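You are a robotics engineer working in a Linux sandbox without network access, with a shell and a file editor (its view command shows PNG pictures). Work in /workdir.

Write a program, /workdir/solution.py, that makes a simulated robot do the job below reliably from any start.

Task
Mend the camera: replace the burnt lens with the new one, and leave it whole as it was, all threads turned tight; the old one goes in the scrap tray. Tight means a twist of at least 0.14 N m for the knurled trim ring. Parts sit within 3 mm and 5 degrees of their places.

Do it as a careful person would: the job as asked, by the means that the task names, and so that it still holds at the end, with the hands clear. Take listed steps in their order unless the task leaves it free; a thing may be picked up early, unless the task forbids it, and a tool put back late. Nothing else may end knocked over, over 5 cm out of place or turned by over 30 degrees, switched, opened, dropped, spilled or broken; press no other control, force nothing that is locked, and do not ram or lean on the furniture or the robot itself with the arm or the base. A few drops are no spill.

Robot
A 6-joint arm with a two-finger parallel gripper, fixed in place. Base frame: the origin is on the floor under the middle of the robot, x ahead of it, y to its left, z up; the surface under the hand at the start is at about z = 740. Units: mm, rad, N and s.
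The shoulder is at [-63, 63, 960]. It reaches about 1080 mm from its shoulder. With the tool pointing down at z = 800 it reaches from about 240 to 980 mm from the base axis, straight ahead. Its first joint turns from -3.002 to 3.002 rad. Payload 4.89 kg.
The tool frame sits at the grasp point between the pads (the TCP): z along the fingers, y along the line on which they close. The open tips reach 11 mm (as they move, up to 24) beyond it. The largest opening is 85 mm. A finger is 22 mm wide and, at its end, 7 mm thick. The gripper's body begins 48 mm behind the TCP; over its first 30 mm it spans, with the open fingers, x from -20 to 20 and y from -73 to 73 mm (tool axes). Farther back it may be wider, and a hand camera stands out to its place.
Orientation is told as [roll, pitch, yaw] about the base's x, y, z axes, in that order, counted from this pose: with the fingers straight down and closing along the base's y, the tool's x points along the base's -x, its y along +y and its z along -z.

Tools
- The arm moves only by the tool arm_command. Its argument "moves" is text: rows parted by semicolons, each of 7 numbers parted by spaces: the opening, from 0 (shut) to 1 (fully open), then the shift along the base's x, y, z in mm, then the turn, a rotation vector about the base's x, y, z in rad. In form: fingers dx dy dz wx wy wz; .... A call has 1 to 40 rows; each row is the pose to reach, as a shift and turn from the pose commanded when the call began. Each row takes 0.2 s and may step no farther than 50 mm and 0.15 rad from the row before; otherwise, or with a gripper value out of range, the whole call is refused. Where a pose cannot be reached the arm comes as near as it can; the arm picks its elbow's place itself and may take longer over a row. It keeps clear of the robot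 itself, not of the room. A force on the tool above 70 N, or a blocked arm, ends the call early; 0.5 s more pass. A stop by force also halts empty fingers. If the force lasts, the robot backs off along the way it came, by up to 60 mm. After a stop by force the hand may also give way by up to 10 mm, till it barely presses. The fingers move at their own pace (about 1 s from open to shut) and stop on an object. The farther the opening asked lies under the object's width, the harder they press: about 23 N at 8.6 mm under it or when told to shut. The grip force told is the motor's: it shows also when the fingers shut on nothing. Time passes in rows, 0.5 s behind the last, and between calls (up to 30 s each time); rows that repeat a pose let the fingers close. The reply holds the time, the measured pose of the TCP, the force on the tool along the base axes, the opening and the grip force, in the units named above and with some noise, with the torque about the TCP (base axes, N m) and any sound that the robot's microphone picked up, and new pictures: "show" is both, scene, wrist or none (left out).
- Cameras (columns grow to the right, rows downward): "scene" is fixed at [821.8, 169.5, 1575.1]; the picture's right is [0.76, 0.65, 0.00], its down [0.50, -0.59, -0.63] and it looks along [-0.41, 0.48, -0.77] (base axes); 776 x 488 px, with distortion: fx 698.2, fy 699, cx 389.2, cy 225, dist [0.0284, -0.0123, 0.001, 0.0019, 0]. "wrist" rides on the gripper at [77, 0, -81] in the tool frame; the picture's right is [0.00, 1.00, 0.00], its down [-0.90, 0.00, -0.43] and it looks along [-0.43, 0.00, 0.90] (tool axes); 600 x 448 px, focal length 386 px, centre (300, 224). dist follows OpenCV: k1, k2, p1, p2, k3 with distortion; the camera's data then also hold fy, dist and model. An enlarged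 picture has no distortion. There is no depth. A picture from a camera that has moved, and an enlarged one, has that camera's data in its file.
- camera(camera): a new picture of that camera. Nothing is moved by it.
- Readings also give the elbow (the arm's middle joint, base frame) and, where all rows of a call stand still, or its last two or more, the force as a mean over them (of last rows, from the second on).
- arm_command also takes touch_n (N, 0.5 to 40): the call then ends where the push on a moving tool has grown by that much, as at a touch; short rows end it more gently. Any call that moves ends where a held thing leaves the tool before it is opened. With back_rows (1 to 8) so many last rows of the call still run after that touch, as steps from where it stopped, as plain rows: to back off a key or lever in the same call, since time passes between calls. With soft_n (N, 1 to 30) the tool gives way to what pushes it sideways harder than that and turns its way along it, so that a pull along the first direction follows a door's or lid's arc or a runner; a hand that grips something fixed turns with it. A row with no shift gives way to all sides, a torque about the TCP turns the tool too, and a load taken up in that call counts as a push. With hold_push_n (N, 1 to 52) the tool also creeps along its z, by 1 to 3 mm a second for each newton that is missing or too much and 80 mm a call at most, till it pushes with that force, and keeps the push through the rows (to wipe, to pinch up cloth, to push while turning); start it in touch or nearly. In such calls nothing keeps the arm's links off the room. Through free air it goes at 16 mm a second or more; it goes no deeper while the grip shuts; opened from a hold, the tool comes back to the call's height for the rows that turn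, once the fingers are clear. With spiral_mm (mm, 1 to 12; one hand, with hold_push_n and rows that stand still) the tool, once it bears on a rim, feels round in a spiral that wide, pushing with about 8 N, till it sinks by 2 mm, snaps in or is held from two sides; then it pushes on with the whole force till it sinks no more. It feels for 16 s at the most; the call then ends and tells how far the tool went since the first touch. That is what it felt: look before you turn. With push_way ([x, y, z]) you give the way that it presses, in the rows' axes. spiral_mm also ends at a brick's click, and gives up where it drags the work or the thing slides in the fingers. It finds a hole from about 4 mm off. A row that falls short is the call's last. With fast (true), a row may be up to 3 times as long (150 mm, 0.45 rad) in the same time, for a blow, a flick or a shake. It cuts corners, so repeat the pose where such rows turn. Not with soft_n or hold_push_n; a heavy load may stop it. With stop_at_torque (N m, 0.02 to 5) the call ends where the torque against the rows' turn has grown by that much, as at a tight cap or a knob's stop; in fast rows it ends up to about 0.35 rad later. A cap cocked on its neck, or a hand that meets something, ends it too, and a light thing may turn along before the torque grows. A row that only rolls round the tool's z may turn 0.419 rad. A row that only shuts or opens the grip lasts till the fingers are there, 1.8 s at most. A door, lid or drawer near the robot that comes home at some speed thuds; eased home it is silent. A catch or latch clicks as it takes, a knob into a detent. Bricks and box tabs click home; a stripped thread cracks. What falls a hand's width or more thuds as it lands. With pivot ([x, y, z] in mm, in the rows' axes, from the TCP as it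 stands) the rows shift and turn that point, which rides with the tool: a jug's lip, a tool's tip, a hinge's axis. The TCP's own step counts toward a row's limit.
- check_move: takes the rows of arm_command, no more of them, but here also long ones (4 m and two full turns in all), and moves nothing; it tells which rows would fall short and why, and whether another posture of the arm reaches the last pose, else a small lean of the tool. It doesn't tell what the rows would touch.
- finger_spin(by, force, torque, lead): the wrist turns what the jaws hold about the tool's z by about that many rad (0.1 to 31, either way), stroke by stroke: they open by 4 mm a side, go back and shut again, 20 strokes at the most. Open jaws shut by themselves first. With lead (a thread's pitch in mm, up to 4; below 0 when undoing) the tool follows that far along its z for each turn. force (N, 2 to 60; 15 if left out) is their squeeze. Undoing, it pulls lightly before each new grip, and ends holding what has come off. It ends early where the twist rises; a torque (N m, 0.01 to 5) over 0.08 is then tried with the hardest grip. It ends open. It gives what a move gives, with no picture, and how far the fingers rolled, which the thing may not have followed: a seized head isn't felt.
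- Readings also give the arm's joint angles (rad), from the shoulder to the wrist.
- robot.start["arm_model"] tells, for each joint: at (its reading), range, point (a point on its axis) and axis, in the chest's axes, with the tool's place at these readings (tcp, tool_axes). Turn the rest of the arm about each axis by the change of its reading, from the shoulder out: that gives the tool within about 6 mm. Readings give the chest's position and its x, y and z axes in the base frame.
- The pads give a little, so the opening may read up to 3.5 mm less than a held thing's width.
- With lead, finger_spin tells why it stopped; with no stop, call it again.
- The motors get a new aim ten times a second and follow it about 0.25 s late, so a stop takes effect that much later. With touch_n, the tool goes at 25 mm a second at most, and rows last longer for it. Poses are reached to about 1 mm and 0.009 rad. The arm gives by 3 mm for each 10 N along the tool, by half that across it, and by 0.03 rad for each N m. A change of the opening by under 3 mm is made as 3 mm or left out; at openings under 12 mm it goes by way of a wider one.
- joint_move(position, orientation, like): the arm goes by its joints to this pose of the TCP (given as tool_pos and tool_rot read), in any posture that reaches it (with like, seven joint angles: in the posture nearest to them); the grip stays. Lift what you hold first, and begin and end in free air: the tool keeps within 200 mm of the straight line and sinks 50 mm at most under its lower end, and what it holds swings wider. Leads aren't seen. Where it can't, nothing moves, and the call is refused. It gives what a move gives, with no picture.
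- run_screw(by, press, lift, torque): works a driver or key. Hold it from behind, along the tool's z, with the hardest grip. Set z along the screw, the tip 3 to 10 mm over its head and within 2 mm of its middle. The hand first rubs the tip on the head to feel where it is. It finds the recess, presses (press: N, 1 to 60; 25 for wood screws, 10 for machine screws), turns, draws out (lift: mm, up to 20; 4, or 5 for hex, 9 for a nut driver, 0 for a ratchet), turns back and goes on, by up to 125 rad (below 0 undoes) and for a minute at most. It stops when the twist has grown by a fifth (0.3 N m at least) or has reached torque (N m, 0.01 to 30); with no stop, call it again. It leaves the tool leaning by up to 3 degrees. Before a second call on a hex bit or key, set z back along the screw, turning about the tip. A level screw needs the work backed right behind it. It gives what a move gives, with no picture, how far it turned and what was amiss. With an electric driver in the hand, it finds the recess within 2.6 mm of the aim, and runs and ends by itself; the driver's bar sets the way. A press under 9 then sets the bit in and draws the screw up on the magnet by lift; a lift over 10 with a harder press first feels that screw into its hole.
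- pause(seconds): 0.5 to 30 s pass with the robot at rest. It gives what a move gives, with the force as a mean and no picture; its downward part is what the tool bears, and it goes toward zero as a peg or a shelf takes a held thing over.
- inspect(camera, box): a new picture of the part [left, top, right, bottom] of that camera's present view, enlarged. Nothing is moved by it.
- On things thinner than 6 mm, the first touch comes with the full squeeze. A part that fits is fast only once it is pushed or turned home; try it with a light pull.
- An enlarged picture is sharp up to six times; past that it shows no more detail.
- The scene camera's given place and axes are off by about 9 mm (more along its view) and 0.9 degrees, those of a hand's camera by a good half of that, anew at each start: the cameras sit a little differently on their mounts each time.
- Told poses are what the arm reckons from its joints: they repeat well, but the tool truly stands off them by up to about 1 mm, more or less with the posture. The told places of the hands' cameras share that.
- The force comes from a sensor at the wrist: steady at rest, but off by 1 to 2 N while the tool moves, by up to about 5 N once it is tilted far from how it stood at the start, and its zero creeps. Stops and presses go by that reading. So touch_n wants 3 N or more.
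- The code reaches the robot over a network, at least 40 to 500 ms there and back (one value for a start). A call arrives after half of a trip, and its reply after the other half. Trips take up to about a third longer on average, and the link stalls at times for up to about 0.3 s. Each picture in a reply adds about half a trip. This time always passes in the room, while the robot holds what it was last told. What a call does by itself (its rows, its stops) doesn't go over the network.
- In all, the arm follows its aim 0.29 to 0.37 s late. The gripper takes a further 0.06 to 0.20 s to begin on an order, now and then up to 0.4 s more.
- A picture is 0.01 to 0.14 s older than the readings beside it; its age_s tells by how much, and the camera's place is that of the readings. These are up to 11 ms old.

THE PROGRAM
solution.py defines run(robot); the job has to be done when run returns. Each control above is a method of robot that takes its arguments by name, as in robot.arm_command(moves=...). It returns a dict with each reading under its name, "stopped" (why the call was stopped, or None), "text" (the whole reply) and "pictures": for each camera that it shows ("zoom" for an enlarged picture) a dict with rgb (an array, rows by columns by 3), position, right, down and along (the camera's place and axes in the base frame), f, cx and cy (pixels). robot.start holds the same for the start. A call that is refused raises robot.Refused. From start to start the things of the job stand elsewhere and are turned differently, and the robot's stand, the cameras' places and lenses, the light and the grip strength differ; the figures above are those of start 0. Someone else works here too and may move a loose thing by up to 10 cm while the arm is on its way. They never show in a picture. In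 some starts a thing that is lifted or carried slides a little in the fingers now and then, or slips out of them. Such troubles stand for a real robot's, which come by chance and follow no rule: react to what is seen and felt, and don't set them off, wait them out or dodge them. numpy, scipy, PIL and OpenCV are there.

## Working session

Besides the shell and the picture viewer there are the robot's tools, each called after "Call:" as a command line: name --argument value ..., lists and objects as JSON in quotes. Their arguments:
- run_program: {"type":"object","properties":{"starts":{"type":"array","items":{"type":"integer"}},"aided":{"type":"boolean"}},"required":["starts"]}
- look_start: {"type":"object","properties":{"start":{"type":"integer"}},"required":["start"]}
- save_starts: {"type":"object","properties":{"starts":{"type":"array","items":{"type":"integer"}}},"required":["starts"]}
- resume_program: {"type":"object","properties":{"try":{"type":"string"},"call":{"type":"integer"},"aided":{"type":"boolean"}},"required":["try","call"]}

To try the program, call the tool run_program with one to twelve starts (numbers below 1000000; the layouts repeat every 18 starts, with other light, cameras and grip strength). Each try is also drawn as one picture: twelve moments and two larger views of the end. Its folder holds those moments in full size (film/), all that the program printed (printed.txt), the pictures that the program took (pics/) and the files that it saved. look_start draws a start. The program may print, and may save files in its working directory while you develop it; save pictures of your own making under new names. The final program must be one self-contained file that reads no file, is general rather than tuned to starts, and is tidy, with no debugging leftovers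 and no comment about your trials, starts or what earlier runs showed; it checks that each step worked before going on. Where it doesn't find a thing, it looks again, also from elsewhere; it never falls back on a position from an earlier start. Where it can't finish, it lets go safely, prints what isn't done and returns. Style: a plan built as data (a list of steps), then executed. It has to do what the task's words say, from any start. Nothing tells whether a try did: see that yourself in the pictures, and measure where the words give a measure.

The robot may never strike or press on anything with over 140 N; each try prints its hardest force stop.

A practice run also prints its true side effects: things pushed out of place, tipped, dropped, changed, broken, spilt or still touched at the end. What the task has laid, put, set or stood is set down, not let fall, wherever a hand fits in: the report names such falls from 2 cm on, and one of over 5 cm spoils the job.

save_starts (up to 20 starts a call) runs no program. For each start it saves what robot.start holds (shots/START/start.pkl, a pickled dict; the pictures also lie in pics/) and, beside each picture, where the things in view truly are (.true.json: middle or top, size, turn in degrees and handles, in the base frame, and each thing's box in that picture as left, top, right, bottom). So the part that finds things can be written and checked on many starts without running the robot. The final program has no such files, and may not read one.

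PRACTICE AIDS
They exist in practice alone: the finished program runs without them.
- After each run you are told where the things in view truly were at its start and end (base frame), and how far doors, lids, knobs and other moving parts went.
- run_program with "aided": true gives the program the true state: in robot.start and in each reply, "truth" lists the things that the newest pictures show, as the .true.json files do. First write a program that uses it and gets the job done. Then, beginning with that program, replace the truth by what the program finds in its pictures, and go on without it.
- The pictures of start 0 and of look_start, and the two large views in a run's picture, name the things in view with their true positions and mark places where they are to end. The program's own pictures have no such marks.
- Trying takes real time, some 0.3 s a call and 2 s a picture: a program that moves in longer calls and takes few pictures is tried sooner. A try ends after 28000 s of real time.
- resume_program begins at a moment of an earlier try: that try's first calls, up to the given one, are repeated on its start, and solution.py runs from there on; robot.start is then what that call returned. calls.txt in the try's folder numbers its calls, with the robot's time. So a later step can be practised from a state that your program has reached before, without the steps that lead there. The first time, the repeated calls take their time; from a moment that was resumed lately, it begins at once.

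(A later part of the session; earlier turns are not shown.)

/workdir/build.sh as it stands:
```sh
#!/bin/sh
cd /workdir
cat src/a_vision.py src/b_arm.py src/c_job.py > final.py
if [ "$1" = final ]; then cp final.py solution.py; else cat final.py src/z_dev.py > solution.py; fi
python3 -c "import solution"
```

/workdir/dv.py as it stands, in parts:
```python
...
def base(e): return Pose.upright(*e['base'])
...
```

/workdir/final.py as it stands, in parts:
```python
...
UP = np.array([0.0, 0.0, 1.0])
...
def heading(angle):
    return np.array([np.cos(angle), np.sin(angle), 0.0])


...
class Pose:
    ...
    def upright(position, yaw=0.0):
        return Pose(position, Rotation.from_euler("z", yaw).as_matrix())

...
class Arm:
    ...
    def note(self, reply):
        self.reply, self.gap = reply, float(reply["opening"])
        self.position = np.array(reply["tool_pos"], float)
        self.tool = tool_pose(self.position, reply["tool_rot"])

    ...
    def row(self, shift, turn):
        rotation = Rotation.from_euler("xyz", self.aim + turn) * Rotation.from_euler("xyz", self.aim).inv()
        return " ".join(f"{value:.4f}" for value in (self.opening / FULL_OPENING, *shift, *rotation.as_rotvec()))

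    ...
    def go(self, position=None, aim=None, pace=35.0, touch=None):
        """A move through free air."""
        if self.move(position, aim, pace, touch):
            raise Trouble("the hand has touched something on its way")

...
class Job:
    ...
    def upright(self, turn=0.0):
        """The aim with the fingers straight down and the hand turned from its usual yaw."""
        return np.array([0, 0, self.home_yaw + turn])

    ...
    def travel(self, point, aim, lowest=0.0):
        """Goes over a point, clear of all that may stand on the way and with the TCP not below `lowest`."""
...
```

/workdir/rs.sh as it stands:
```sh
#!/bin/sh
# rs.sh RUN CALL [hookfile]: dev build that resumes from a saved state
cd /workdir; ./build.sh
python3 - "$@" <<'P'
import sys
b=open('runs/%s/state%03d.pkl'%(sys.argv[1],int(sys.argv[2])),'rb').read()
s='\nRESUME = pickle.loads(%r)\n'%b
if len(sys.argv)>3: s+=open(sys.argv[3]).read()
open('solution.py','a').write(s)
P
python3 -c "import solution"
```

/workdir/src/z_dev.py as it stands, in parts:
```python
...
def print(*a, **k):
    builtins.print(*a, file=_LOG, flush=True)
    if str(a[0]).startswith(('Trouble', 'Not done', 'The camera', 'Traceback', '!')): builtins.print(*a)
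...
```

```bash
cd /workdir && grep -E '^!|grip@' runs/024_start24/log.txt | head -26 | cut -c1-170; grep -h -B1 "check_mounted@[23][0-9][0-9] trim" runs/02[013]_*/printed.txt runs/023*/log.txt | grep stop@ | sed 's/.*touch//' | awk '{print $3}' | tr '\n' ' '
```

```text
! closing 58 gap 58.7 1.1
! closing 57 gap 58.7 20.7
! closing 55 gap 58.7 17.1
! closing 52 gap 58.7 27.4
! closing 48 gap 58.3 35.4
   grip@28 trim ring [0.10 0.47 20.95] pitch -0.3 roll -0.2 q [0.84, 0.85] gap 58.3 <587.0 535.2 755.2 y-140 t0.0>  TRUE [587.0, 535.0] foot 755.0 yaw -1.0 tilt 0
! closing 48 gap 58.3 32.3
   grip@31 trim ring [-0.22 0.31 20.95] pitch -0.3 roll -0.2 q [0.89, 0.89] gap 58.1 <560.5 660.6 824.7 y-144 t0.1>  TRUE [561.0, 660.0] foot 824.0 yaw -4.0 tilt 0
! (0, 0) HIT 0.0 0.87 foot 44.5 [0.6, 0.0, 0.6] [0.0, 0.06, 0.01] dome after 0.5 -0.3 0.88 [560.0, 660.0] foot 772.0 yaw -1.0 tilt 0
! (0, 0) in  0.07 0.02 foot 38.0 [0.4, 0.2, 0.8] [-0.03, 0.04, 0.01] dome after 0.4 -0.3 0.88 [560.0, 660.0] foot 772.0 yaw -1.0 tilt 0
! (0, 0.7) HIT -0.41 1.05 foot 44.5 [0.5, -0.3, 0.8] [0.03, 0.04, 0.02] dome after 0.4 0.0 0.88 [560.0, 660.0] foot 772.0 yaw -1.0 tilt 0
! (0, -0.7) in  -0.27 -0.66 foot 37.4 [0.3, 0.1, 0.4] [-0.02, 0.02, 0.01] dome after 0.3 -0.3 0.82 [560.0, 660.0] foot 772.0 yaw -1.0 tilt 0
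! (0, 0.7) HIT 0.64 0.89 foot 44.4 [0.6, -0.2, 0.4] [0.01, 0.05, -0.01] dome after 0.6 -0.7 0.88 [561.0, 660.0] foot 772.0 yaw -1.0 tilt 0
! (0, 0) in  0.28 -0.07 foot 37.0 [0.5, 0.3, 0.6] [-0.04, 0.04, 0.02] dome after 0.5 -0.4 0.88 [561.0, 660.0] foot 772.0 yaw -1.0 tilt 0
! (0.7, 0) in  0.52 0.26 foot 37.1 [0.5, -0.1, 0.5] [0.01, 0.02, 0.01] dome after 0.7 -0.4 0.88 [561.0, 660.0] foot 772.0 yaw -1.0 tilt 0
! (-0.7, 0) HIT -0.38 -0.23 foot 44.2 [0.5, 0.3, 1.6] [-0.03, 0.02, 0.02] dome after 1.1 -0.2 0.88 [561.0, 660.0] foot 772.0 yaw -1.0 tilt 0
! (0.7, 0) in  1.13 -0.0 foot 37.1 [0.0, -0.2, 0.3] [0.02, -0.03, 0.03] dome after 0.9 -0.4 0.82 [561.0, 660.0] foot 772.0 yaw -1.0 tilt 0
! (-1.2, 0) HIT -1.74 0.46 foot 44.1 [0.5, 0.1, 0.2] [-0.01, 0.03, 0.02] dome after -0.7 0.3 0.88 [559.0, 660.0] foot 772.0 yaw -2.0 tilt 0
! (1.2, 0) HIT 1.39 0.47 foot 44.5 [0.1, 0.3, 0.2] [-0.02, -0.01, 0.0] dome after 1.6 -0.5 0.88 [561.0, 660.0] foot 772.0 yaw 12.0 tilt 0
! (0, 0) HIT 0.29 0.07 foot 44.7 [0.7, 0.2, 1.5] [-0.04, 0.08, 0.02] dome after 1.5 0.0 0.88 [561.0, 661.0] foot 772.0 yaw 12.0 tilt 0
! (0, 1.2) HIT 0.68 1.31 foot 44.3 [0.2, 0.3, 1.2] [-0.04, 0.01, 0.01] dome after 1.2 0.3 0.88 [560.0, 661.0] foot 772.0 yaw 12.0 tilt 0
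! (0, -1.2) HIT 0.74 -0.47 foot 44.7 [0.4, 0.5, 0.6] [-0.07, 0.02, 0.03] dome after 1.3 0.5 0.82 [560.0, 661.0] foot 772.0 yaw 12.0 tilt 0
! (0, 0) HIT -0.44 -0.15 foot 44.7 [0.8, -0.2, 1.2] [0.03, 0.08, 0.02] dome after 0.5 0.2 0.82 [560.0, 660.0] foot 772.0 yaw 12.0 tilt 0
   grip@155 trim ring [0.22 0.02 20.95] pitch -0.3 roll -0.2 q [0.91, 0.9] gap 58.1 <560.0 659.7 791.6 y-144 t0.2>  TRUE [560.0, 659.0] foot 791.0 yaw -5.0 tilt 0
   grip@161 trim ring [0.07 0.53 20.95] pitch -0.3 roll -0.2 q [0.89, 0.9] gap 58.1 <587.2 534.6 824.6 y-144 t0.2>  TRUE [587.0, 534.0] foot 824.0 yaw -5.0 tilt 0
   grip@177 trim ring [0.21 0.27 20.69] pitch -0.5 roll -0.2 q [0.86, 0.86] gap 58.1 <586.7 534.6 755.3 y-144 t0.0>  TRUE [587.0, 534.0] foot 755.0 yaw -5.0 tilt 0
790.2] 791.0] 805.0] 790.6] 792.9] 794.9] 790.7] 801.7] 789.6] 788.8] 791.6] 790.5] 790.0] 789.1] 804.1] 792.4] 792.6] 787.3] 790.3] 790.2] 804.7] 804.3] 805.2] 790.1] 790.8] 789.4] 789.2] 799.7] 
```

```bash
cd /workdir && cat > h_arm.py <<'E'
def _t(job):
    arm = job.arm
    p = job.base.position + [-60, -80, 110]
    job.travel(p, job.upright(), p[2]); arm.go(p)
    ahead = heading(arm.aim[2]); side = np.cross(UP, ahead)
    def raw(tag, shifts, **k):
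        out = []
        for s in shifts:
            s = np.array(s, float); n = int(max(1, np.abs(s).max())); v = s[0] * ahead + s[1] * side + s[2] * UP
            rows = [arm.row(v * (i + 1) / n, np.zeros(3)) for i in range(n)]
            arm.note(job.robot.arm_command(moves=';'.join(rows + rows[-1:]), **k)); _t.c = _t.c + v
            d = arm.position - _t.c
            out.append('%+.1f %+.1f %+.1f' % (d @ ahead, d @ side, d[2]))
        print('!', tag, ' | '.join(out))
    _t.c = arm.position.copy()
    raw('still', [(0, 0, 0)] * 5)
    raw('down2', [(0, 0, -2)] * 10, touch_n=3.5)
    raw('up  5', [(0, 0, 5)] * 4)
    raw('down5', [(0, 0, -5)] * 6, touch_n=3.5)
    raw('updown', [(0, 0, 4), (0, 0, -4)] * 4)
    raw('side .3', [(0, .3, 0)] * 5 + [(0, -.3, 0)] * 5)
    raw('fwd .3', [(.3, 0, 0)] * 5 + [(-.3, 0, 0)] * 5)
    print('!', arm.reply['text'][:400])
def HOOK(job, steps):
    return [('t', _t)]
E
./rs.sh 023_start24 227 h_arm.py; grep -E '^!|grip@' runs/024_start24/log.txt | sed -n 27,30p | cut -c1-170
```

```text
! closing 55.5 gap 58.1 21.0
   grip@180 trim ring [0.44 0.48 20.69] pitch -0.5 roll -0.2 q [0.89, 0.89] gap 58.1 <559.9 660.7 824.7 y-144 t0.0>  TRUE [560.0, 660.0] foot 824.0 yaw -5.0 tilt 0
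! (0, 0) HIT 0.12 0.02 foot 42.6 [0.7, -0.1, 1.4] [0.0, 0.06, 0.01] dome after 0.3 0.7 0.88 [560.0, 660.0] foot 772.0 yaw 12.0 tilt 0
! (0, 0) in  -0.35 0.41 foot 37.7 [0.6, -0.2, 0.6] [-0.01, 0.06, 0.02] dome after 0.3 0.6 0.88 [560.0, 660.0] foot 772.0 yaw 12.0 tilt 0
```

Call:
resume_program --try "023_start24" --call 227

```text
start 24: the program ran to its end; ended at 484 s after 56 calls; force stops 0; side effects: none; picture: runs/025_start24/film.png
truly, at the start (base frame, mm): new lens middle [487.0, 571.0, 752.0], turned -121.0 degrees; lamp ring middle [560.0, 660.0, 776.0], turned 0.0 degrees; clear dome middle [560.0, 660.0, 792.0], turned 0.0 degrees; knurled trim ring middle [560.0, 660.0, 774.0], turned 0.0 degrees; burnt lens middle [560.0, 660.0, 778.0], turned 0.0 degrees; wdc scrap top [390.0, 710.0, 744.0], turned 0.0 degrees; keypad board middle [210.0, 590.0, 764.0], turned 0.0 degrees; switch plate middle [210.0, 670.0, 756.0], turned 0.0 degrees; plate holder middle [210.0, 670.0, 747.0], turned 0.0 degrees
truly, at the end (base frame, mm): new lens middle [560.0, 660.0, 778.0], turned -180.0 degrees; lamp ring middle [561.0, 659.0, 776.0], turned 0.0 degrees; clear dome middle [561.0, 659.0, 792.0], turned -1.0 degrees; knurled trim ring middle [587.0, 535.0, 747.0], turned -1.0 degrees; scrap tray middle [390.0, 710.0, 753.0], turned 0.0 degrees; camera parts holder middle [745.0, 680.0, 743.0], turned 0.0 degrees; switch plate middle [210.0, 670.0, 756.0], turned 0.0 degrees; plate holder middle [210.0, 670.0, 747.0], turned 0.0 degrees; leaflet middle [672.0, 922.0, 873.0], turned 2.0 degrees
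! still +0.0 +0.0 +0.0 | +0.0 +0.0 +0.0 | +0.0 +0.0 +0.0 | +0.0 +0.0 +0.0 | +0.0 +0.0 +0.0
! down2 -0.1 -0.1 -0.2 | -1.0 -0.1 -0.1 | -1.1 -0.1 -0.2 | -0.9 -0.1 -0.3 | -1.0 -0.2 -0.4 | -1.0 -0.3 -0.2 | -0.9 -0.3 -0.3 | -1.0 -0.2 -0.4 | -0.9 -0.3 -0.4 | -0.9 -0.2 -0.1
! up  5 -0.7 -0.1 -0.4 | -0.7 -0.2 +0.3 | -0.9 -0.3 -0.1 | -0.7 -0.3 -0.4
! down5 -0.7 -0.2 -0.6 | -0.8 -0.3 -0.6 | -0.7 -0.3 -0.4 | -0.8 -0.4 -0.8 | -0.8 -0.4 -0.5 | -0.4 -0.5 -0.7
! updown -0.4 -0.5 -0.2 | -0.5 -0.7 -0.2 | -0.7 -0.6 -0.6 | -0.4 -0.5 -0.1 | -0.6 -0.7 -0.1 | -0.5 -0.5 -0.2 | -0.5 -0.6 -0.4 | -0.6 -0.5 +0.0
! side .3 -0.5 +0.2 +0.2 | -0.5 -0.2 +0.2 | -0.5 -0.5 +0.2 | -0.5 -0.8 +0.2 | -0.5 -0.1 +0.0 | -0.5 +0.2 +0.0 | -0.5 -0.6 +0.2 | -0.5 -0.3 +0.1 | -0.5 -0.0 +0.2 | -0.5 +0.3 +0.1
! fwd .3 -0.8 +0.3 +0.2 | -0.2 -0.7 +0.0 | -0.4 -0.6 +0.1 | -0.7 -0.6 +0.1 | -1.0 -0.6 +0.1 | -0.7 -0.6 +0.1 | -0.4 -0.6 +0.1 | -0.1 -0.6 +0.1 | -0.8 -0.6 +0.0 | -0.7 -0.6 +0.0
! time_s: 483.6
tool_pos: [499.7, 580.4, 820.8]
tool_rot: [-0.004, -0.005, 0.876]
force: [0.0, 0.6, 0.3]
torque: [-0.11, -0.02, 0.01]
opening: 65.1
grip_force: 0.1
joint angles: [0.738, 0.737, 0.0, 1.408, 2.149, 1.573, -0.138]
elbow: [265.9, 197.2, 1274.9]
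joints allow a turn about the tool's z of: [3.142, -2.793]
chest position: [0.1, 0.0, 960.1]
chest axes: [[1.0, 0.0, 0.0], [0.0, 1.0, 0.0], [0.0,
The camera is mended.
```

```bash
cd /workdir && cat > h_arm.py <<'E'
def _t(job):
    arm = job.arm
    p = job.base.position + [-60, -80, 110]
    job.travel(p, job.upright(), p[2])
    ahead = heading(arm.aim[2]); side = np.cross(UP, ahead)
    B = np.array([ahead, side, UP])
    def call(path, **k):
        rows = [arm.row(np.array(s, float) @ B, np.zeros(3)) for s in path]
        arm.note(job.robot.arm_command(moves=';'.join(rows + rows[-1:]), **k)); _t.c = _t.c + np.array(path[-1], float) @ B
        return B @ (arm.position - _t.c)
    _t.c = arm.position.copy()
    def show(tag, ds): print('!', tag, ' | '.join('%.1f %.1f %.1f' % tuple(d) for d in ds))
    show('side.15', [call([(0, .15, 0)]) for i in range(16)])
    show('fwd.15', [call([(.15, 0, 0)]) for i in range(16)])
    show('wig s+3', [call([(0, 3, 0), (0, .23, 0)]) for i in range(8)])
    show('wig s-3', [call([(0, -3, 0), (0, .23, 0)]) for i in range(8)])
    show('up3 s.23', [call([(0, 0, 3), (0, .23, 0)]) for i in range(8)])
    show('up3 f.23', [call([(0, 0, 3), (.23, 0, 0)]) for i in range(8)])
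    show('dn2 s.23', [call([(0, .23, -2)], touch_n=3.5) for i in range(8)])
    show('dn1x3 f.23', [call([(.23, 0, -1), (.23, 0, -2), (.23, 0, -3)], touch_n=3.5) for i in range(8)])
def HOOK(job, steps):
    return [('t', _t)]
E
./rs.sh 023_start24 227 h_arm.py
```

```text
(no output)
```

Call:
resume_program --try "023_start24" --call 227

```text
start 24: the program ran to its end; ended at 508 s after 82 calls; force stops 0; side effects: none; picture: runs/026_start24/film.png
truly, at the start (base frame, mm): new lens middle [487.0, 571.0, 752.0], turned -121.0 degrees; lamp ring middle [560.0, 660.0, 776.0], turned 0.0 degrees; clear dome middle [560.0, 660.0, 792.0], turned 0.0 degrees; knurled trim ring middle [560.0, 660.0, 774.0], turned 0.0 degrees; burnt lens middle [560.0, 660.0, 778.0], turned 0.0 degrees; wdc scrap top [390.0, 710.0, 744.0], turned 0.0 degrees; keypad board middle [210.0, 590.0, 764.0], turned 0.0 degrees; switch plate middle [210.0, 670.0, 756.0], turned 0.0 degrees; plate holder middle [210.0, 670.0, 747.0], turned 0.0 degrees
truly, at the end (base frame, mm): new lens middle [560.0, 660.0, 778.0], turned -180.0 degrees; lamp ring middle [561.0, 659.0, 776.0], turned 0.0 degrees; clear dome middle [561.0, 659.0, 792.0], turned -1.0 degrees; knurled trim ring middle [587.0, 535.0, 747.0], turned -1.0 degrees; scrap tray middle [390.0, 710.0, 753.0], turned 0.0 degrees; camera parts holder middle [745.0, 680.0, 743.0], turned 0.0 degrees; switch plate middle [210.0, 670.0, 756.0], turned 0.0 degrees; plate holder middle [210.0, 670.0, 747.0], turned 0.0 degrees; leaflet middle [672.0, 922.0, 873.0], turned 2.0 degrees
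! side.15 0.1 0.1 -0.1 | 0.0 -0.2 -0.1 | 0.2 0.9 -0.2 | 0.1 0.7 -0.2 | 0.1 0.5 -0.2 | 0.1 0.4 -0.2 | 0.1 0.2 -0.2 | 0.1 0.1 -0.2 | 0.1 -0.1 -0.2 | 0.3 0.7 -0.1 | 0.3 0.6 -0.1 | 0.3 0.4 -0.1 | 0.3 0.3 -0.1 | 0.3 0.1 -0.1 | 0.3 -0.0 -0.1 | 0.3 -0.2 -0.1
! fwd.15 0.2 -0.2 -0.1 | 0.0 -0.2 -0.1 | -0.1 -0.2 -0.1 | -0.3 -0.2 -0.1 | -0.4 -0.2 -0.1 | 0.2 0.5 0.0 | 0.1 0.5 0.1 | -0.0 0.5 0.1 | -0.2 0.5 0.1 | -0.4 0.5 0.1 | -0.5 0.5 0.1 | 0.2 0.6 -0.1 | 0.2 0.5 0.0 | 0.0 0.5 0.0 | -0.2 0.6 0.0 | -0.3 0.5 0.0
! wig s+3 -0.3 0.0 0.1 | -0.3 0.2 -0.5 | -0.2 0.4 -0.3 | -0.3 0.0 -0.2 | -0.2 0.2 0.0 | -0.2 0.4 0.2 | -0.1 0.1 0.2 | -0.2 0.1 -0.4
! wig s-3 0.1 0.3 -0.3 | 0.2 0.2 -0.3 | -0.6 0.5 -0.5 | -0.5 0.5 -0.5 | -0.5 0.5 -0.6 | -0.5 0.0 -0.6 | -0.5 0.1 -0.6 | -0.6 0.3 -0.8
! up3 s.23 -0.5 -0.0 -0.5 | -0.6 -0.3 -0.4 | -0.6 0.1 -0.3 | -0.7 -0.1 -0.5 | -0.7 -0.3 -0.4 | -0.5 0.5 -0.5 | -0.5 -0.3 -0.3 | -2.0 -0.5 0.0
! up3 f.23 -0.8 -0.3 -0.2 | -1.2 0.8 -0.5 | -1.5 0.7 -0.3 | -1.7 0.7 0.0 | -1.0 0.4 -0.2 | -1.2 0.4 -0.3 | -1.6 0.4 0.2 | -1.8 0.4 -0.1
! dn2 s.23 -1.6 0.2 -0.4 | -1.7 0.1 -0.2 | -1.8 0.9 -0.6 | -1.8 0.7 -0.6 | -1.8 0.4 -0.6 | -1.6 0.2 -0.6 | -1.8 0.1 -0.5 | -1.7 0.4 -0.2
! dn1x3 f.23 -1.8 0.3 0.0 | -2.0 0.3 -0.1 | -1.5 0.3 -0.4 | -1.9 0.3 -0.2 | -1.9 0.4 -0.1 | -1.9 0.3 -0.1 | -2.4 0.2 -0.1 | -1.3 0.5 0.0
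The camera is mended.
```

```bash
cd /workdir && ls && wc -l src/* && cat src/a_vision.py
```

```text
base.py
build.sh
data.py
dims.py
dims2.py
dv.py
e1.py
e2.py
e3.py
e4.py
ed.py
exp1.py
exp2.py
exp3.py
exp4.py
exp5.py
exp6.py
exp7.py
exp8.py
exp9.py
final.py
fix.pkl
fix2.pkl
h_arm.py
h_dome.py
h_trim.py
lg.sh
log.txt
m.png
mont.py
ov.py
pics
rep.py
rs.sh
runs
shots
solution.py
src
start0
t1.py
t2.py
t3.py
t_bias.py
t_dims.py
t_dome.py
t_dome2.py
t_dome3.py
t_map.py
t_scene.py
vis.py
  504 src/a_vision.py
  109 src/b_arm.py
  738 src/c_job.py
  119 src/z_dev.py
 1470 total
"""Replaces the burnt lens of a dome camera and puts the camera together again.

Parts are found by fitting their outlines to the edges in the pictures.  The wrist camera is
first calibrated on the camera's base, which is bolted to the bench.  Units: mm, rad, N.
"""
from dataclasses import dataclass
from functools import partial
from itertools import product
from typing import Callable

import cv2
import numpy as np
from scipy import ndimage
from scipy.spatial import cKDTree
from scipy.spatial.transform import Rotation

UP = np.array([0.0, 0.0, 1.0])
FINGERS_DOWN = np.diag([-1.0, 1.0, -1.0])
FULL_OPENING = 85.0
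BENCH_HEIGHT = 740.0        # roughly; the bench is felt for its exact height
TIGHTENING_TORQUE = 0.35
THREAD_PITCH = 1.5
THREAD_RISE = 2.9           # of the trim ring as it rests on its thread
TRAY_FLOOR = 4.0
SEARCH_PATTERN = [(0, 0), (-0.7, 0), (0.7, 0), (0, 0.7), (0, -0.7), (-1.4, 0), (1.4, 0), (-0.9, 0.9), (0.9, -0.9),
                  (-0.9, -0.9), (0.9, 0.9), (-2.2, 0), (2.2, 0)]


# ---------------------------------------------------------------- geometry

def unit(v):
    return v / np.maximum(np.linalg.norm(v, axis=-1, keepdims=True), 1e-9)


def heading(angle):
    return np.array([np.cos(angle), np.sin(angle), 0.0])


def at_height(point, z):
    return np.array([point[0], point[1], z], float)


def apart(a, b):
    """Level distance between points."""
    return np.linalg.norm(np.asarray(a)[..., :2] - np.asarray(b)[..., :2], axis=-1)


def wrap(angle, period=2 * np.pi):
    return (angle + period / 2) % period - period / 2


def grid(radius, pace):
    """Level offsets that fill a square."""
    steps = np.arange(-np.floor(radius / pace), np.floor(radius / pace) + 1) * pace
    return np.array([[x, y, 0.0] for x in steps for y in steps])


def tip_reach(opening):
    """How far the fingertips stand beyond the TCP at an opening."""
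    return float(np.interp(opening, [14, 26, 38, 48, 59, 70, 85], [24.6, 24.1, 23.1, 21.7, 19.5, 16.3, 11.0]))


def finger_boxes(opening):
    """The fingers as boxes in the tool frame, each given by its lowest and highest corner."""
    tip, pad = tip_reach(opening), opening / 2
    finger = np.array([[[-11.5, pad - 0.4, tip - 40], [11.5, pad + 8, tip + 0.7]],
                       [[-12, pad + 4, tip - 52], [12, pad + 18, tip - 12]],
                       [[-20, pad + 5, tip - 62], [20, pad + 36, tip - 36]],
                       [[-22, pad - 2, tip - 72], [22, 75, tip - 50]]])
    return np.vstack([finger, np.sort(finger * [1, -1, 1], axis=1)])


class Pose:
    """A place and a turn.  A part's place is the middle of its underside."""

    def __init__(self, position, turn):
        self.position = np.array(position, float)
        self.turn = np.array(turn, float)

    @staticmethod
    def upright(position, yaw=0.0):
        return Pose(position, Rotation.from_euler("z", yaw).as_matrix())

    def apply(self, points):
        return np.asarray(points) @ self.turn.T + self.position

    def local(self, points):
        return (np.asarray(points) - self.position) @ self.turn

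    def carry(self, other):
        """The pose that `other`, given in this frame, has in the base frame."""
        return Pose(self.apply(other.position), self.turn @ other.turn)

    def relative(self, other):
        return Pose(self.local(other.position), self.turn.T @ other.turn)

    def nudged(self, step):
        return Pose(self.position + step[:3], Rotation.from_rotvec(step[3:]).as_matrix() @ self.turn)

    def shifted(self, shift):
        return Pose(self.position + shift, self.turn)

    def spun(self, angle):
        """Turned about its own axis."""
        return self.carry(Pose.upright(np.zeros(3), angle))

    def spun_like(self, other, period):
        """Of the turns that look alike (all of them if the period is 0), the nearest to another pose's."""
        spin = self.relative(other).yaw
        return self.spun(spin - wrap(spin, period) if period else spin)

    @property
    def axis(self):
        return self.turn[:, 2]

    @property
    def yaw(self):
        return float(np.arctan2(self.turn[1, 0] - self.turn[0, 1], self.turn[0, 0] + self.turn[1, 1]))

    @property
    def tilt(self):
        return float(np.arccos(np.clip(self.turn[2, 2], -1, 1)))


def tool_pose(position, angles):
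    return Pose(position, Rotation.from_euler("xyz", angles).as_matrix() @ FINGERS_DOWN)


class View:
    """A picture and its camera.  `fix` corrects the told pose: a shift and a turn in camera axes."""

    def __init__(self, picture, fix=np.zeros(6)):
        self.rgb = np.asarray(picture["rgb"], np.float32)
        self.blurs = {}
        self.covered = np.zeros(self.rgb.shape[:2], np.uint8)
        axes = np.array([picture[k] for k in ("right", "down", "along")], float)
        self.told = Pose(picture["position"], Rotation.from_matrix(axes.T).as_matrix())
        self.focal = np.array([picture["f"], picture.get("fy", picture["f"])], float)
        self.centre = np.array([picture["cx"], picture["cy"]], float) - 0.5
        self.dist = np.array(picture.get("dist", np.zeros(5)), float)
        self.correct(fix)

    def correct(self, fix):
        self.camera = self.told.carry(Pose(fix[:3], Rotation.from_rotvec(fix[3:]).as_matrix()))
        self.eye = self.camera.position

    def project(self, points):
        local = self.camera.local(points)
        xy = local[..., :2] / np.maximum(local[..., 2:], 1.0)
        if self.dist.any():
            k1, k2, p1, p2, k3 = self.dist
            x, y = xy[..., 0], xy[..., 1]
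            r = np.minimum(x * x + y * y, 1.5)
            gain = 1 + r * (k1 + r * (k2 + r * k3))
            xy = np.stack([x * gain + 2 * p1 * x * y + p2 * (r + 2 * x * x),
                           y * gain + p1 * (r + 2 * y * y) + 2 * p2 * x * y], -1)
        return xy * self.focal + self.centre

    def scale(self, point):
        """Pixels for each mm at a point."""
        return self.focal[0] / max(self.camera.local(point)[2], 1.0)

    def box(self, point, radius):
        """The part of the frame that is to be enlarged to show a point's surroundings."""
        size = np.array(self.rgb.shape[1::-1])
        half = size * np.clip(radius * self.scale(point) / size[1], 1 / 12, 1 / 2)
        middle = np.clip(self.project(point), half, size - half)
        return [int(value) for value in (*(middle - half), *(middle + half))]

    def cover(self, corners, margin=0.0):
        """Notes that a convex body hides what is behind it."""
        if margin:
            corners = (corners[:, None] + circle(margin, 8)[0]).reshape(-1, 3)
        hull = cv2.convexHull(np.clip(self.project(corners), -5000, 5000).round().astype(np.int32))
        cv2.fillConvexPoly(self.covered, hull, 1)

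    def cover_fingers(self, tool, opening, margin=0.0):
        for box in finger_boxes(opening) + [[-margin], [margin]]:
            self.cover(tool.apply(list(product(*box.T))))

    def shows(self, uv):
        """Whether picture points lie in the frame and are not hidden."""
        size = np.array(self.rgb.shape[1::-1])
        cell = np.clip(uv.round(), 0, size - 1).astype(int)
        return ((uv >= 2) & (uv <= size - 3)).all(-1) & (self.covered[cell[..., 1], cell[..., 0]] == 0)

    def blurred(self, sigma):
        sigma = round(sigma, 1)
        if sigma not in self.blurs:
            self.blurs[sigma] = cv2.GaussianBlur(self.rgb, (0, 0), sigma)
        return self.blurs[sigma]


def sample(image, uv):
    """An image's values at a table (rows by columns by 2) of picture points."""
    return cv2.remap(image, uv.astype(np.float32), None, cv2.INTER_LINEAR, borderMode=cv2.BORDER_REPLICATE)


# ---------------------------------------------------------------- outlines
# An outline is a function of the eye's place in the part's frame.  It gives a row for each edge
# point in view: its place, the edge's direction, the direction away from the part's face, and how
# that face's colour differs from what lies beyond.

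PLACE, ALONG, AWAY, SHADE = (slice(k, k + 3) for k in (0, 3, 6, 9))
ANY, LIGHTER, DARKER = np.zeros(3), np.full(3, 1 / 3), np.full(3, -1 / 3)
BLUER, GREENER, REDDER = np.array([-1.0, 0, 1]), np.array([-1.0, 1, 0]), np.array([1.0, -1, 0])


def edge(points, along, away, shade):
    return np.hstack([np.broadcast_to(v, points.shape) for v in (points, along, away, shade)])


def circle(radius, count):
    """Points round a circle, with its direction and its normal at each."""
    angle = (np.arange(count) + 0.5) * 2 * np.pi / count
    normal = np.stack([np.cos(angle), np.sin(angle), 0 * angle], 1)
    return radius * normal, np.cross(UP, normal), normal


def rectangle(half_x, half_y, count, span=0.85):
    steps = np.tile(np.linspace(-span, span, count), 4)[:, None]
    normal = np.repeat([[1.0, 0, 0], [0, 1, 0], [-1, 0, 0], [0, -1, 0]], count, 0)
    along = np.cross(UP, normal)
    return (normal + steps * along) * [half_x, half_y, 0], along, normal


def knurl(radius, depth, teeth=20):
    corners = circle(1.0, 2 * teeth)[0] * (radius + depth * (-1.0) ** np.arange(2 * teeth))[:, None]
    sides = np.roll(corners, -1, 0) - corners
    along = unit(np.vstack([sides, sides]))
    return np.vstack([corners + 0.28 * sides, corners + 0.72 * sides]), along, np.cross(along, UP)


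def inward(curve):
    return curve[0], curve[1], -curve[2]


def rim(curve, height, shade):
    return edge(curve[0] + height * UP, curve[1], curve[2], shade)


def wall(eye, curve, low, high, shade, bevel=0.0):
    """Silhouette of a wall along the part's axis: the far end where it faces the eye, else the near."""
    foot, along, normal = curve
    at_low = (((eye - foot) * normal).sum(1) > 0) == (eye[2] > (low + high) / 2)
    points = foot + np.where(at_low, low, high)[:, None] * UP
    corner = normal + np.where(at_low, -1, 1)[:, None] * UP
    graze = unit(np.cross(along, points - eye))
    graze *= np.sign((graze * corner).sum(1))[:, None]
    return edge(points + bevel * (graze - corner), along, graze, shade)


def flanks(eye, radius, low, high, shade, count=4):
    """The two straight silhouette lines of a cylinder."""
    spread = np.arccos(min(1.0, radius / max(np.hypot(*eye[:2]), 1e-6)))
    normal = np.repeat([heading(np.arctan2(eye[1], eye[0]) + s) for s in (-spread, spread)], count, 0)
    rows = edge(radius * normal + np.tile(np.linspace(low, high, count), 2)[:, None] * UP, UP, normal, shade)
    return rows if spread > 0.3 else rows[:0]


def sight_radius(rows, eye, height):
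    """How far from the axis the lines of sight to the points cross a height (inf if they don't)."""
    points = rows[:, PLACE]
    share = (height - points[:, 2]) / (eye[2] - points[:, 2] + 1e-9)
    crossing = points + share[:, None] * (eye - points)
    return np.where(share > -1e-6, np.hypot(crossing[:, 0], crossing[:, 1]), np.inf)


def beside(rows, eye, radius, low, high):
    """The points that a cylinder on the axis does not hide."""
    nearest = np.min([sight_radius(rows, eye, z) for z in np.linspace(low, high, 8)], 0)
    return rows[nearest > radius]


def base_outline(eye, closed=True):
    plate = beside(wall(eye, rectangle(50, 45, 20), 0, 8, DARKER, bevel=3), eye, 34.5, 8, 25)
    rows = np.vstack([plate, wall(eye, circle(33, 96), 8, 25, LIGHTER)])
    if closed:
        return beside(beside(rows, eye, 31, 27, 41), eye, 24.5, 41, 66)
    socket = np.vstack([wall(eye, rectangle(15, 15, 10), 26, 29.6, DARKER),
                        wall(eye, inward(rectangle(12.5, 12.5, 10)), 26, 28.2, DARKER)])
    return np.vstack([beside(rows, eye, 26.5, 25.5, 32), rim(inward(circle(22, 64)), 31.7, LIGHTER),
                      socket[sight_radius(socket, eye, 31.7) < 21]])


def lens_outline(eye, board_shade, sunk=0.2):
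    """The lowest `sunk` mm of the board are hidden in the socket."""
    board = wall(eye, rectangle(12, 12, 16, span=0.94), sunk, 5.5, board_shade)
    corners = np.array([[x, y, z] for x in (-12, 12) for y in (-12, 12) for z in (1.2, 2.5, 3.8)])
    facing = (eye - corners)[:, :2] * corners[:, :2] > 0
    corners = edge(corners, UP, corners * [1, 1, 0], board_shade)[facing[:, 0] != facing[:, 1]]
    rows = beside(np.vstack([board, corners[corners[:, 2] > sunk]]), eye, 7.6, 6, 23.7)
    barrel = [flanks(eye, 6.9, 10, 21, DARKER, count=6)]
    if eye[2] > 50:
        barrel.append(rim(circle(6.05, 32), 23.7, ANY))
    else:
        tip = wall(eye, circle(6.5, 32), 6, 23.7, DARKER)
        barrel.append(tip[tip[:, 2] > 20])
    barrel = np.vstack(barrel)
    return np.vstack([rows, barrel[sight_radius(barrel, eye, 5.5) > 14]])


def lamp_outline(eye):
    bore = wall(eye, inward(circle(7.8, 32)), -0.4, 7.7, DARKER)
    rows = [wall(eye, circle(18.85, 72), -0.4, 7.7, DARKER), bore[sight_radius(bore, eye, 7.7 * (eye[2] > 4)) < 8.1]]
    if eye[2] > 20:
        foot, along, normal = circle(2.1, 6)
        rows += [wall(eye, (lamp + foot, along, normal), 7.7, 8.95, REDDER) for lamp in circle(14.5, 12)[0]]
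    return np.vstack(rows)


def cap_outline(eye, count=64):
    """The silhouette of the dome's round top."""
    centre, radius = 15.8 * UP, 23.3
    sight = unit(eye - centre)
    across = unit(np.cross(sight, UP + [1e-6, 0, 0]))
    spokes = circle(1.0, count)[0] @ np.array([across, np.cross(sight, across), sight])
    share = radius / np.linalg.norm(eye - centre)
    normal = share * sight + np.sqrt(1 - share ** 2) * spokes
    return edge(centre + radius * normal, np.cross(sight, spokes), normal, ANY)[normal[:, 2] > 0.25]


def dome_outline(eye, squeeze=np.zeros(3)):
    """The far side shows through the dome.  `squeeze` is the share and way by which it is pressed oval."""
    oval = np.eye(3) - np.outer(squeeze, unit(squeeze))
    eye = np.linalg.solve(oval, eye)

    def facing(rows):
        return unit(rows[:, :2]) @ unit(eye[:2])

    flange = wall(eye, circle(25.27, 96), 0, 2.2, BLUER)
    root = rim(inward(circle(23.5, 64)), 2, BLUER)
    bore = rim(inward(circle(20.3, 64)), 0, BLUER)
    rows = np.vstack([flange[np.abs(facing(flange) + 0.3) > 0.4], root[facing(root) > 0.45],
                      bore[facing(bore) < -0.4], cap_outline(eye)])
    rows[:, PLACE] = rows[:, PLACE] @ oval
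    return rows


def trim_outline(eye, mounted=False):
    outer = knurl(28.92, 0.59)
    near, far, bore = (13.9, 0, knurl(23.6, 0.48)) if eye[2] > 7 else (0, 13.9, knurl(25.9, 0.53))
    facing = unit(outer[0])[:, :2] @ unit(eye[:2]) > 0.15 + 28.92 / max(np.hypot(*eye[:2]), 1e-6)
    rows = np.vstack([rim(outer, near, ANY), rim(outer, far, ANY)[facing], rim(inward(bore), near, ANY)])
    return beside(rows, eye, 23.0, 14.5, 38) if mounted else rows


def tray_outline(eye):
    return wall(eye, rectangle(59.5, 54.5, 20, span=0.8), 3, 25, REDDER)


# ---------------------------------------------------------------- fitting

def contrast(step, shade):
    """Edge strength from a relative colour step; the first axis runs over edge points."""
    known = shade.any(1)[:, None]
    return np.where(known, np.einsum("nmc,nc->nm", step, shade), np.sqrt((step ** 2).mean(-1)))


class Trace:
    """An outline laid over a view at some pose."""

    def __init__(self, view, outline, pose, only_shown=True):
        rows = outline(pose.local(view.eye))
        uv = view.project(pose.apply(rows[:, PLACE]))
        along, away = (view.project(pose.apply(rows[:, PLACE] + 0.1 * rows[:, k])) - uv for k in (ALONG, AWAY))
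        normal = unit(along)[:, ::-1] * [1, -1]
        normal *= np.sign((normal * away).sum(1))[:, None]
        keep = view.shows(uv) | (not only_shown)
        self.view, self.pose, self.scale = view, pose, view.scale(pose.position)
        self.points, self.shade = rows[keep, PLACE], rows[keep, SHADE]
        self.uv, self.along, self.normal = uv[keep], unit(along)[keep], normal[keep]

    def seek(self, reach):
        """Finds the strongest edge within `reach` mm across each point."""
        span = int(max(3, np.ceil(reach * self.scale)))
        offsets = np.arange(-span - 2, span + 3.0)
        line = self.uv[:, None] + offsets[:, None] * self.normal[:, None]
        colours = sum(sample(self.view.blurred(0.8), line + side * self.along[:, None]) for side in (-2, 0, 2)) / 3
        colours /= colours.mean(1, keepdims=True) + 15
        slope = contrast(colours[:, :-2] - colours[:, 2:], self.shade)
        peak = (slope[:, 1:-1] >= slope[:, :-2]) & (slope[:, 1:-1] >= slope[:, 2:])
        merit = np.sqrt(np.maximum(slope[:, 1:-1], 0)) * peak * np.exp(-0.5 * (offsets[2:-2] / span) ** 2)
        best = merit.argmax(1) + 1
        before, top, after = (slope[np.arange(len(best)), best + k] for k in (-1, 0, 1))
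        shift = np.clip(0.5 * (after - before) / np.maximum(2 * top - before - after, 1e-6), -1, 1)
        self.found = self.uv + (offsets[best + 1] + shift)[:, None] * self.normal
        self.weight = np.clip(top / 0.05, 0, 1) * (merit.max(1) > 0)
        return self

    def misses(self, pose):
        """Distance in mm from each point, at a pose, to the edge found for it."""
        return ((self.view.project(pose.apply(self.points)) - self.found) * self.normal).sum(1) / self.scale

    def scores(self, shifts, slack):
        """How well the outline lies on edges after each of some shifts, to within `slack` mm."""
        every = slice(None, None, 1 + len(self.points) // 90)
        uv = self.view.project(self.pose.apply(self.points[every])[:, None] + shifts)
        gap = max(1.2, slack * self.scale)
        image = self.view.blurred(max(0.8, round(gap) / 2))
        inner, outer = (sample(image, uv + side * gap * self.normal[every, None]) for side in (-1, 1))
        strength = np.tanh(contrast((inner - outer) / ((inner + outer) / 2 + 15), self.shade[every]) / 0.15)
        shown = self.view.shows(uv)
        return (strength * shown).sum(0) / np.maximum(shown.sum(0), 0.6 * len(uv))


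def traces_of(views, outline, pose):
    """The outline in each of the views that show enough of it."""
    return [trace for trace in (Trace(view, outline, pose) for view in views) if len(trace.uv) >= 20]


def solve(residuals, count, softness, rounds=4):
    """Robust least squares; `residuals(x)` gives the misses, their weights and the prior terms."""
    x = np.zeros(count)
    for _ in range(rounds):
        misses, weights, priors = residuals(x)
        weights = np.concatenate([weights / np.sqrt(1 + (misses / softness) ** 2), np.ones(len(priors))])
        value = np.concatenate([misses, priors])
        slopes = [(np.concatenate(residuals(x + step)[::2]) - value) / 1e-4 for step in np.eye(count) * 1e-4]
        x -= np.linalg.lstsq(np.array(slopes).T * weights[:, None], value * weights, rcond=None)[0]
    return x


def agreement(views, outline, pose):
    """The share of an outline that lies on the strongest edge near it."""
    hits = [np.zeros(10)]
    for trace in traces_of(views, outline, pose):
        trace.seek(max(1.2, 4 / trace.scale))
        hits.append(trace.weight * (np.abs(trace.misses(pose)) < max(0.3, 1 / trace.scale)))
    return float(np.concatenate(hits).mean())


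def fit(views, outline, pose, freedom, reaches=(2.0, 1.2, 0.7, 0.4)):
    """Pulls a pose onto the pictures' edges.  Each row of `freedom` is a likely shift and turn."""
    amounts = np.zeros(len(freedom))
    for reach in reaches:
        traces = [trace.seek(reach) for trace in traces_of(views, outline, pose.nudged(amounts @ freedom))]
        if not traces:
            return pose, 0.0
        weights = np.concatenate([trace.weight for trace in traces])

        def residuals(x):
            moved = pose.nudged((amounts + x) @ freedom)
            return np.concatenate([trace.misses(moved) for trace in traces]), weights, 0.3 * (amounts + x)

        amounts = amounts + solve(residuals, len(freedom), max(0.25 * reach, 0.4 / traces[0].scale), 3)
    pose = pose.nudged(amounts @ freedom)
    return pose, agreement(views, outline, pose)


def best_fit(views, outline, guesses, freedom, reaches=(2.0, 1.2, 0.7, 0.4)):
    return max((fit(views, outline, guess, freedom, reaches) for guess in guesses), key=lambda found: found[1])


def match(view, outline, poses, shifts, slack, count=1, spacing=6.0):
    """The best few of all the poses moved by all the shifts, as (score, pose), no two close together."""
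    found = []
    for pose in poses:
        scores = Trace(view, outline, pose, only_shown=False).scores(shifts, slack)
        found.append((float(scores.max()), pose.shifted(shifts[scores.argmax()])))
    best = []
    for score, pose in sorted(found, key=lambda item: -item[0]):
        if all(np.linalg.norm(pose.position - other.position) >= spacing for _, other in best):
            best.append((score, pose))
            if len(best) == count:
                break
    return best


def sweep(view, outline, rests, centre, radius, pace, count):
    """Likely poses of a thing round a point; `rests` are the ways in which it may lie at the origin."""
    cells = centre + grid(radius + 20, 40)
    cells = cells[apart(cells, centre) < radius + 25]
    margin = np.array([-30, -30]), np.array(view.rgb.shape[1::-1]) + 30
    cells = cells[((view.project(cells) > margin[0]) & (view.project(cells) < margin[1])).all(1)]
    poses = [rest.shifted(cell) for cell in cells for rest in rests]
    return match(view, outline, poses, grid(20, pace), 0.6 * pace, count, spacing=15)


LEVEL = np.diag([3, 3, 0.3, 0.002, 0.002, 0.15])      # a thing that stands at a known height
LOOSE = np.diag([3, 3, 5, 0.1, 0.1, 0.15])


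def calibrate(sightings, base, fix, reaches=(1.0, 1.0, 0.6, 0.5)):
    """Finds the camera's fix and the base's place from views of the base: (view, outline, rough pose)."""
    scale = np.array([1, 1, 1, 0.01, 0.01, 0.01])
    for reach in reaches:
        traces = [Trace(view, outline, rough or base).seek(reach) for view, outline, rough in sightings]
        weights = np.concatenate([trace.weight for trace in traces])

        def stepped(x):
            return fix + x[:6] * scale, base.nudged(np.array([x[6], x[7], 0, 0, 0, x[8]]) * scale)

        def residuals(x):
            new_fix, new_base = stepped(x)
            for trace in traces:
                trace.view.correct(new_fix)
            return np.concatenate([t.misses(new_base) for t in traces]), weights, new_fix / scale * 0.05

        step = solve(residuals, 9, 0.25 * reach, 8)
        residuals(step)
        fix, base = stepped(step)
        sightings = [(view, outline, None) for view, outline, _ in sightings]
    return fix, base, [agreement([view], outline, base) for view, outline, _ in sightings]
```

```bash
cd /workdir && cat src/b_arm.py
```

```text
# ---------------------------------------------------------------- the arm

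class Trouble(Exception):
    """A step has not worked out and is to be tried afresh."""


class Arm:
    """Moves to poses in the base frame.  `aim` is the commanded roll, pitch and unwrapped yaw."""

    def __init__(self, robot):
        self.robot = robot
        self.opening = FULL_OPENING
        self.gripping = False
        self.note(robot.start)
        self.take_aim()

    def note(self, reply):
        self.reply, self.gap = reply, float(reply["opening"])
        self.position = np.array(reply["tool_pos"], float)
        self.tool = tool_pose(self.position, reply["tool_rot"])

    def take_aim(self):
        joints = self.reply["joint angles"]
        wound = joints[0] - joints[-1]
        self.aim = np.array(self.reply["tool_rot"], float)
        self.aim[2] = wound + wrap(self.aim[2] - wound)

    def row(self, shift, turn):
        rotation = Rotation.from_euler("xyz", self.aim + turn) * Rotation.from_euler("xyz", self.aim).inv()
        return " ".join(f"{value:.4f}" for value in (self.opening / FULL_OPENING, *shift, *rotation.as_rotvec()))

    def move(self, position=None, aim=None, pace=35.0, touch=None):
        """Goes in a straight line, `pace` mm a row.  Tells whether the tool was stopped by a touch."""
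        while True:
            shift = np.zeros(3) if position is None else position - self.position
            turn = np.zeros(3) if aim is None else aim - self.aim
            count = int(np.ceil(max(1, np.linalg.norm(shift) / pace, np.abs(turn).sum() / 0.14)))
            shares = np.arange(1, min(count, 20 if turn.any() else 38) + 1) / count
            rows = [self.row(share * shift, share * turn) for share in (*shares, shares[-1])]
            self.note(self.robot.arm_command(moves=";".join(rows), **({"touch_n": touch} if touch else {})))
            self.aim = self.aim + shares[-1] * turn
            stop = self.reply["stopped"]
            if stop and np.abs(turn).max() > 0.01:
                self.take_aim()
            if self.gripping and not self.holds():
                raise Trouble("the part has slipped out of the fingers")
            if stop and "as was asked" not in stop:
                raise Trouble(stop)
            if stop or len(shares) == count:
                return bool(stop)

    def holds(self):
        return self.gap > self.opening + 1.2

    def go(self, position=None, aim=None, pace=35.0, touch=None):
        """A move through free air."""
        if self.move(position, aim, pace, touch):
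            raise Trouble("the hand has touched something on its way")

    def settle(self, position, tolerance):
        """Takes up the play in the joints, so that the tool stands over a point."""
        for _ in range(4):
            if apart(position, self.position) < tolerance:
                return
            self.go(at_height(position, self.position[2]))

    def lower(self, position, pace, touch, leg=100.0, back=UP):
        """Feels its way down a line, steering back to it after each leg.  Tells whether it touched."""
        distance = (self.position - position) @ back
        stops = np.linspace(distance, 0, int(np.ceil(max(1, distance / leg))) + 1)[1:]
        return any(self.move(position + left * back, pace=pace, touch=touch) for left in stops)

    def set_fingers(self, opening):
        self.opening, self.gripping = opening, False
        self.move()

    def spin(self, **options):
        self.note(self.robot.finger_spin(**options))
        self.take_aim()
        return self.reply["stopped"] or ""

    def reaches(self, position, aim):
        reply = self.robot.check_move(moves=self.row(position - self.position, aim - self.aim))
        return "would fall short" not in reply["text"]


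class WristCamera:
    """Takes views that are corrected by the calibration and leave out what the fingers hide."""

    def __init__(self, arm):
        self.arm, self.fix = arm, np.zeros(6)
        self.blank = View(arm.robot.camera(camera="wrist")["pictures"]["wrist"])
        self.mount = arm.tool.relative(self.blank.told)

    def view(self, picture, margin):
        view = View(picture, self.fix)
        view.cover_fingers(self.arm.tool, self.arm.gap, margin)
        return view

    def wide(self, margin=3.0):
        return self.view(self.arm.robot.camera(camera="wrist")["pictures"]["wrist"], margin)

    def close_up(self, point, radius, margin=0.0):
        self.blank.told = self.arm.tool.carry(self.mount)
        self.blank.correct(self.fix)
        reply = self.arm.robot.inspect(camera="wrist", box=self.blank.box(point, radius))
        return self.view(reply["pictures"]["zoom"], margin)
```

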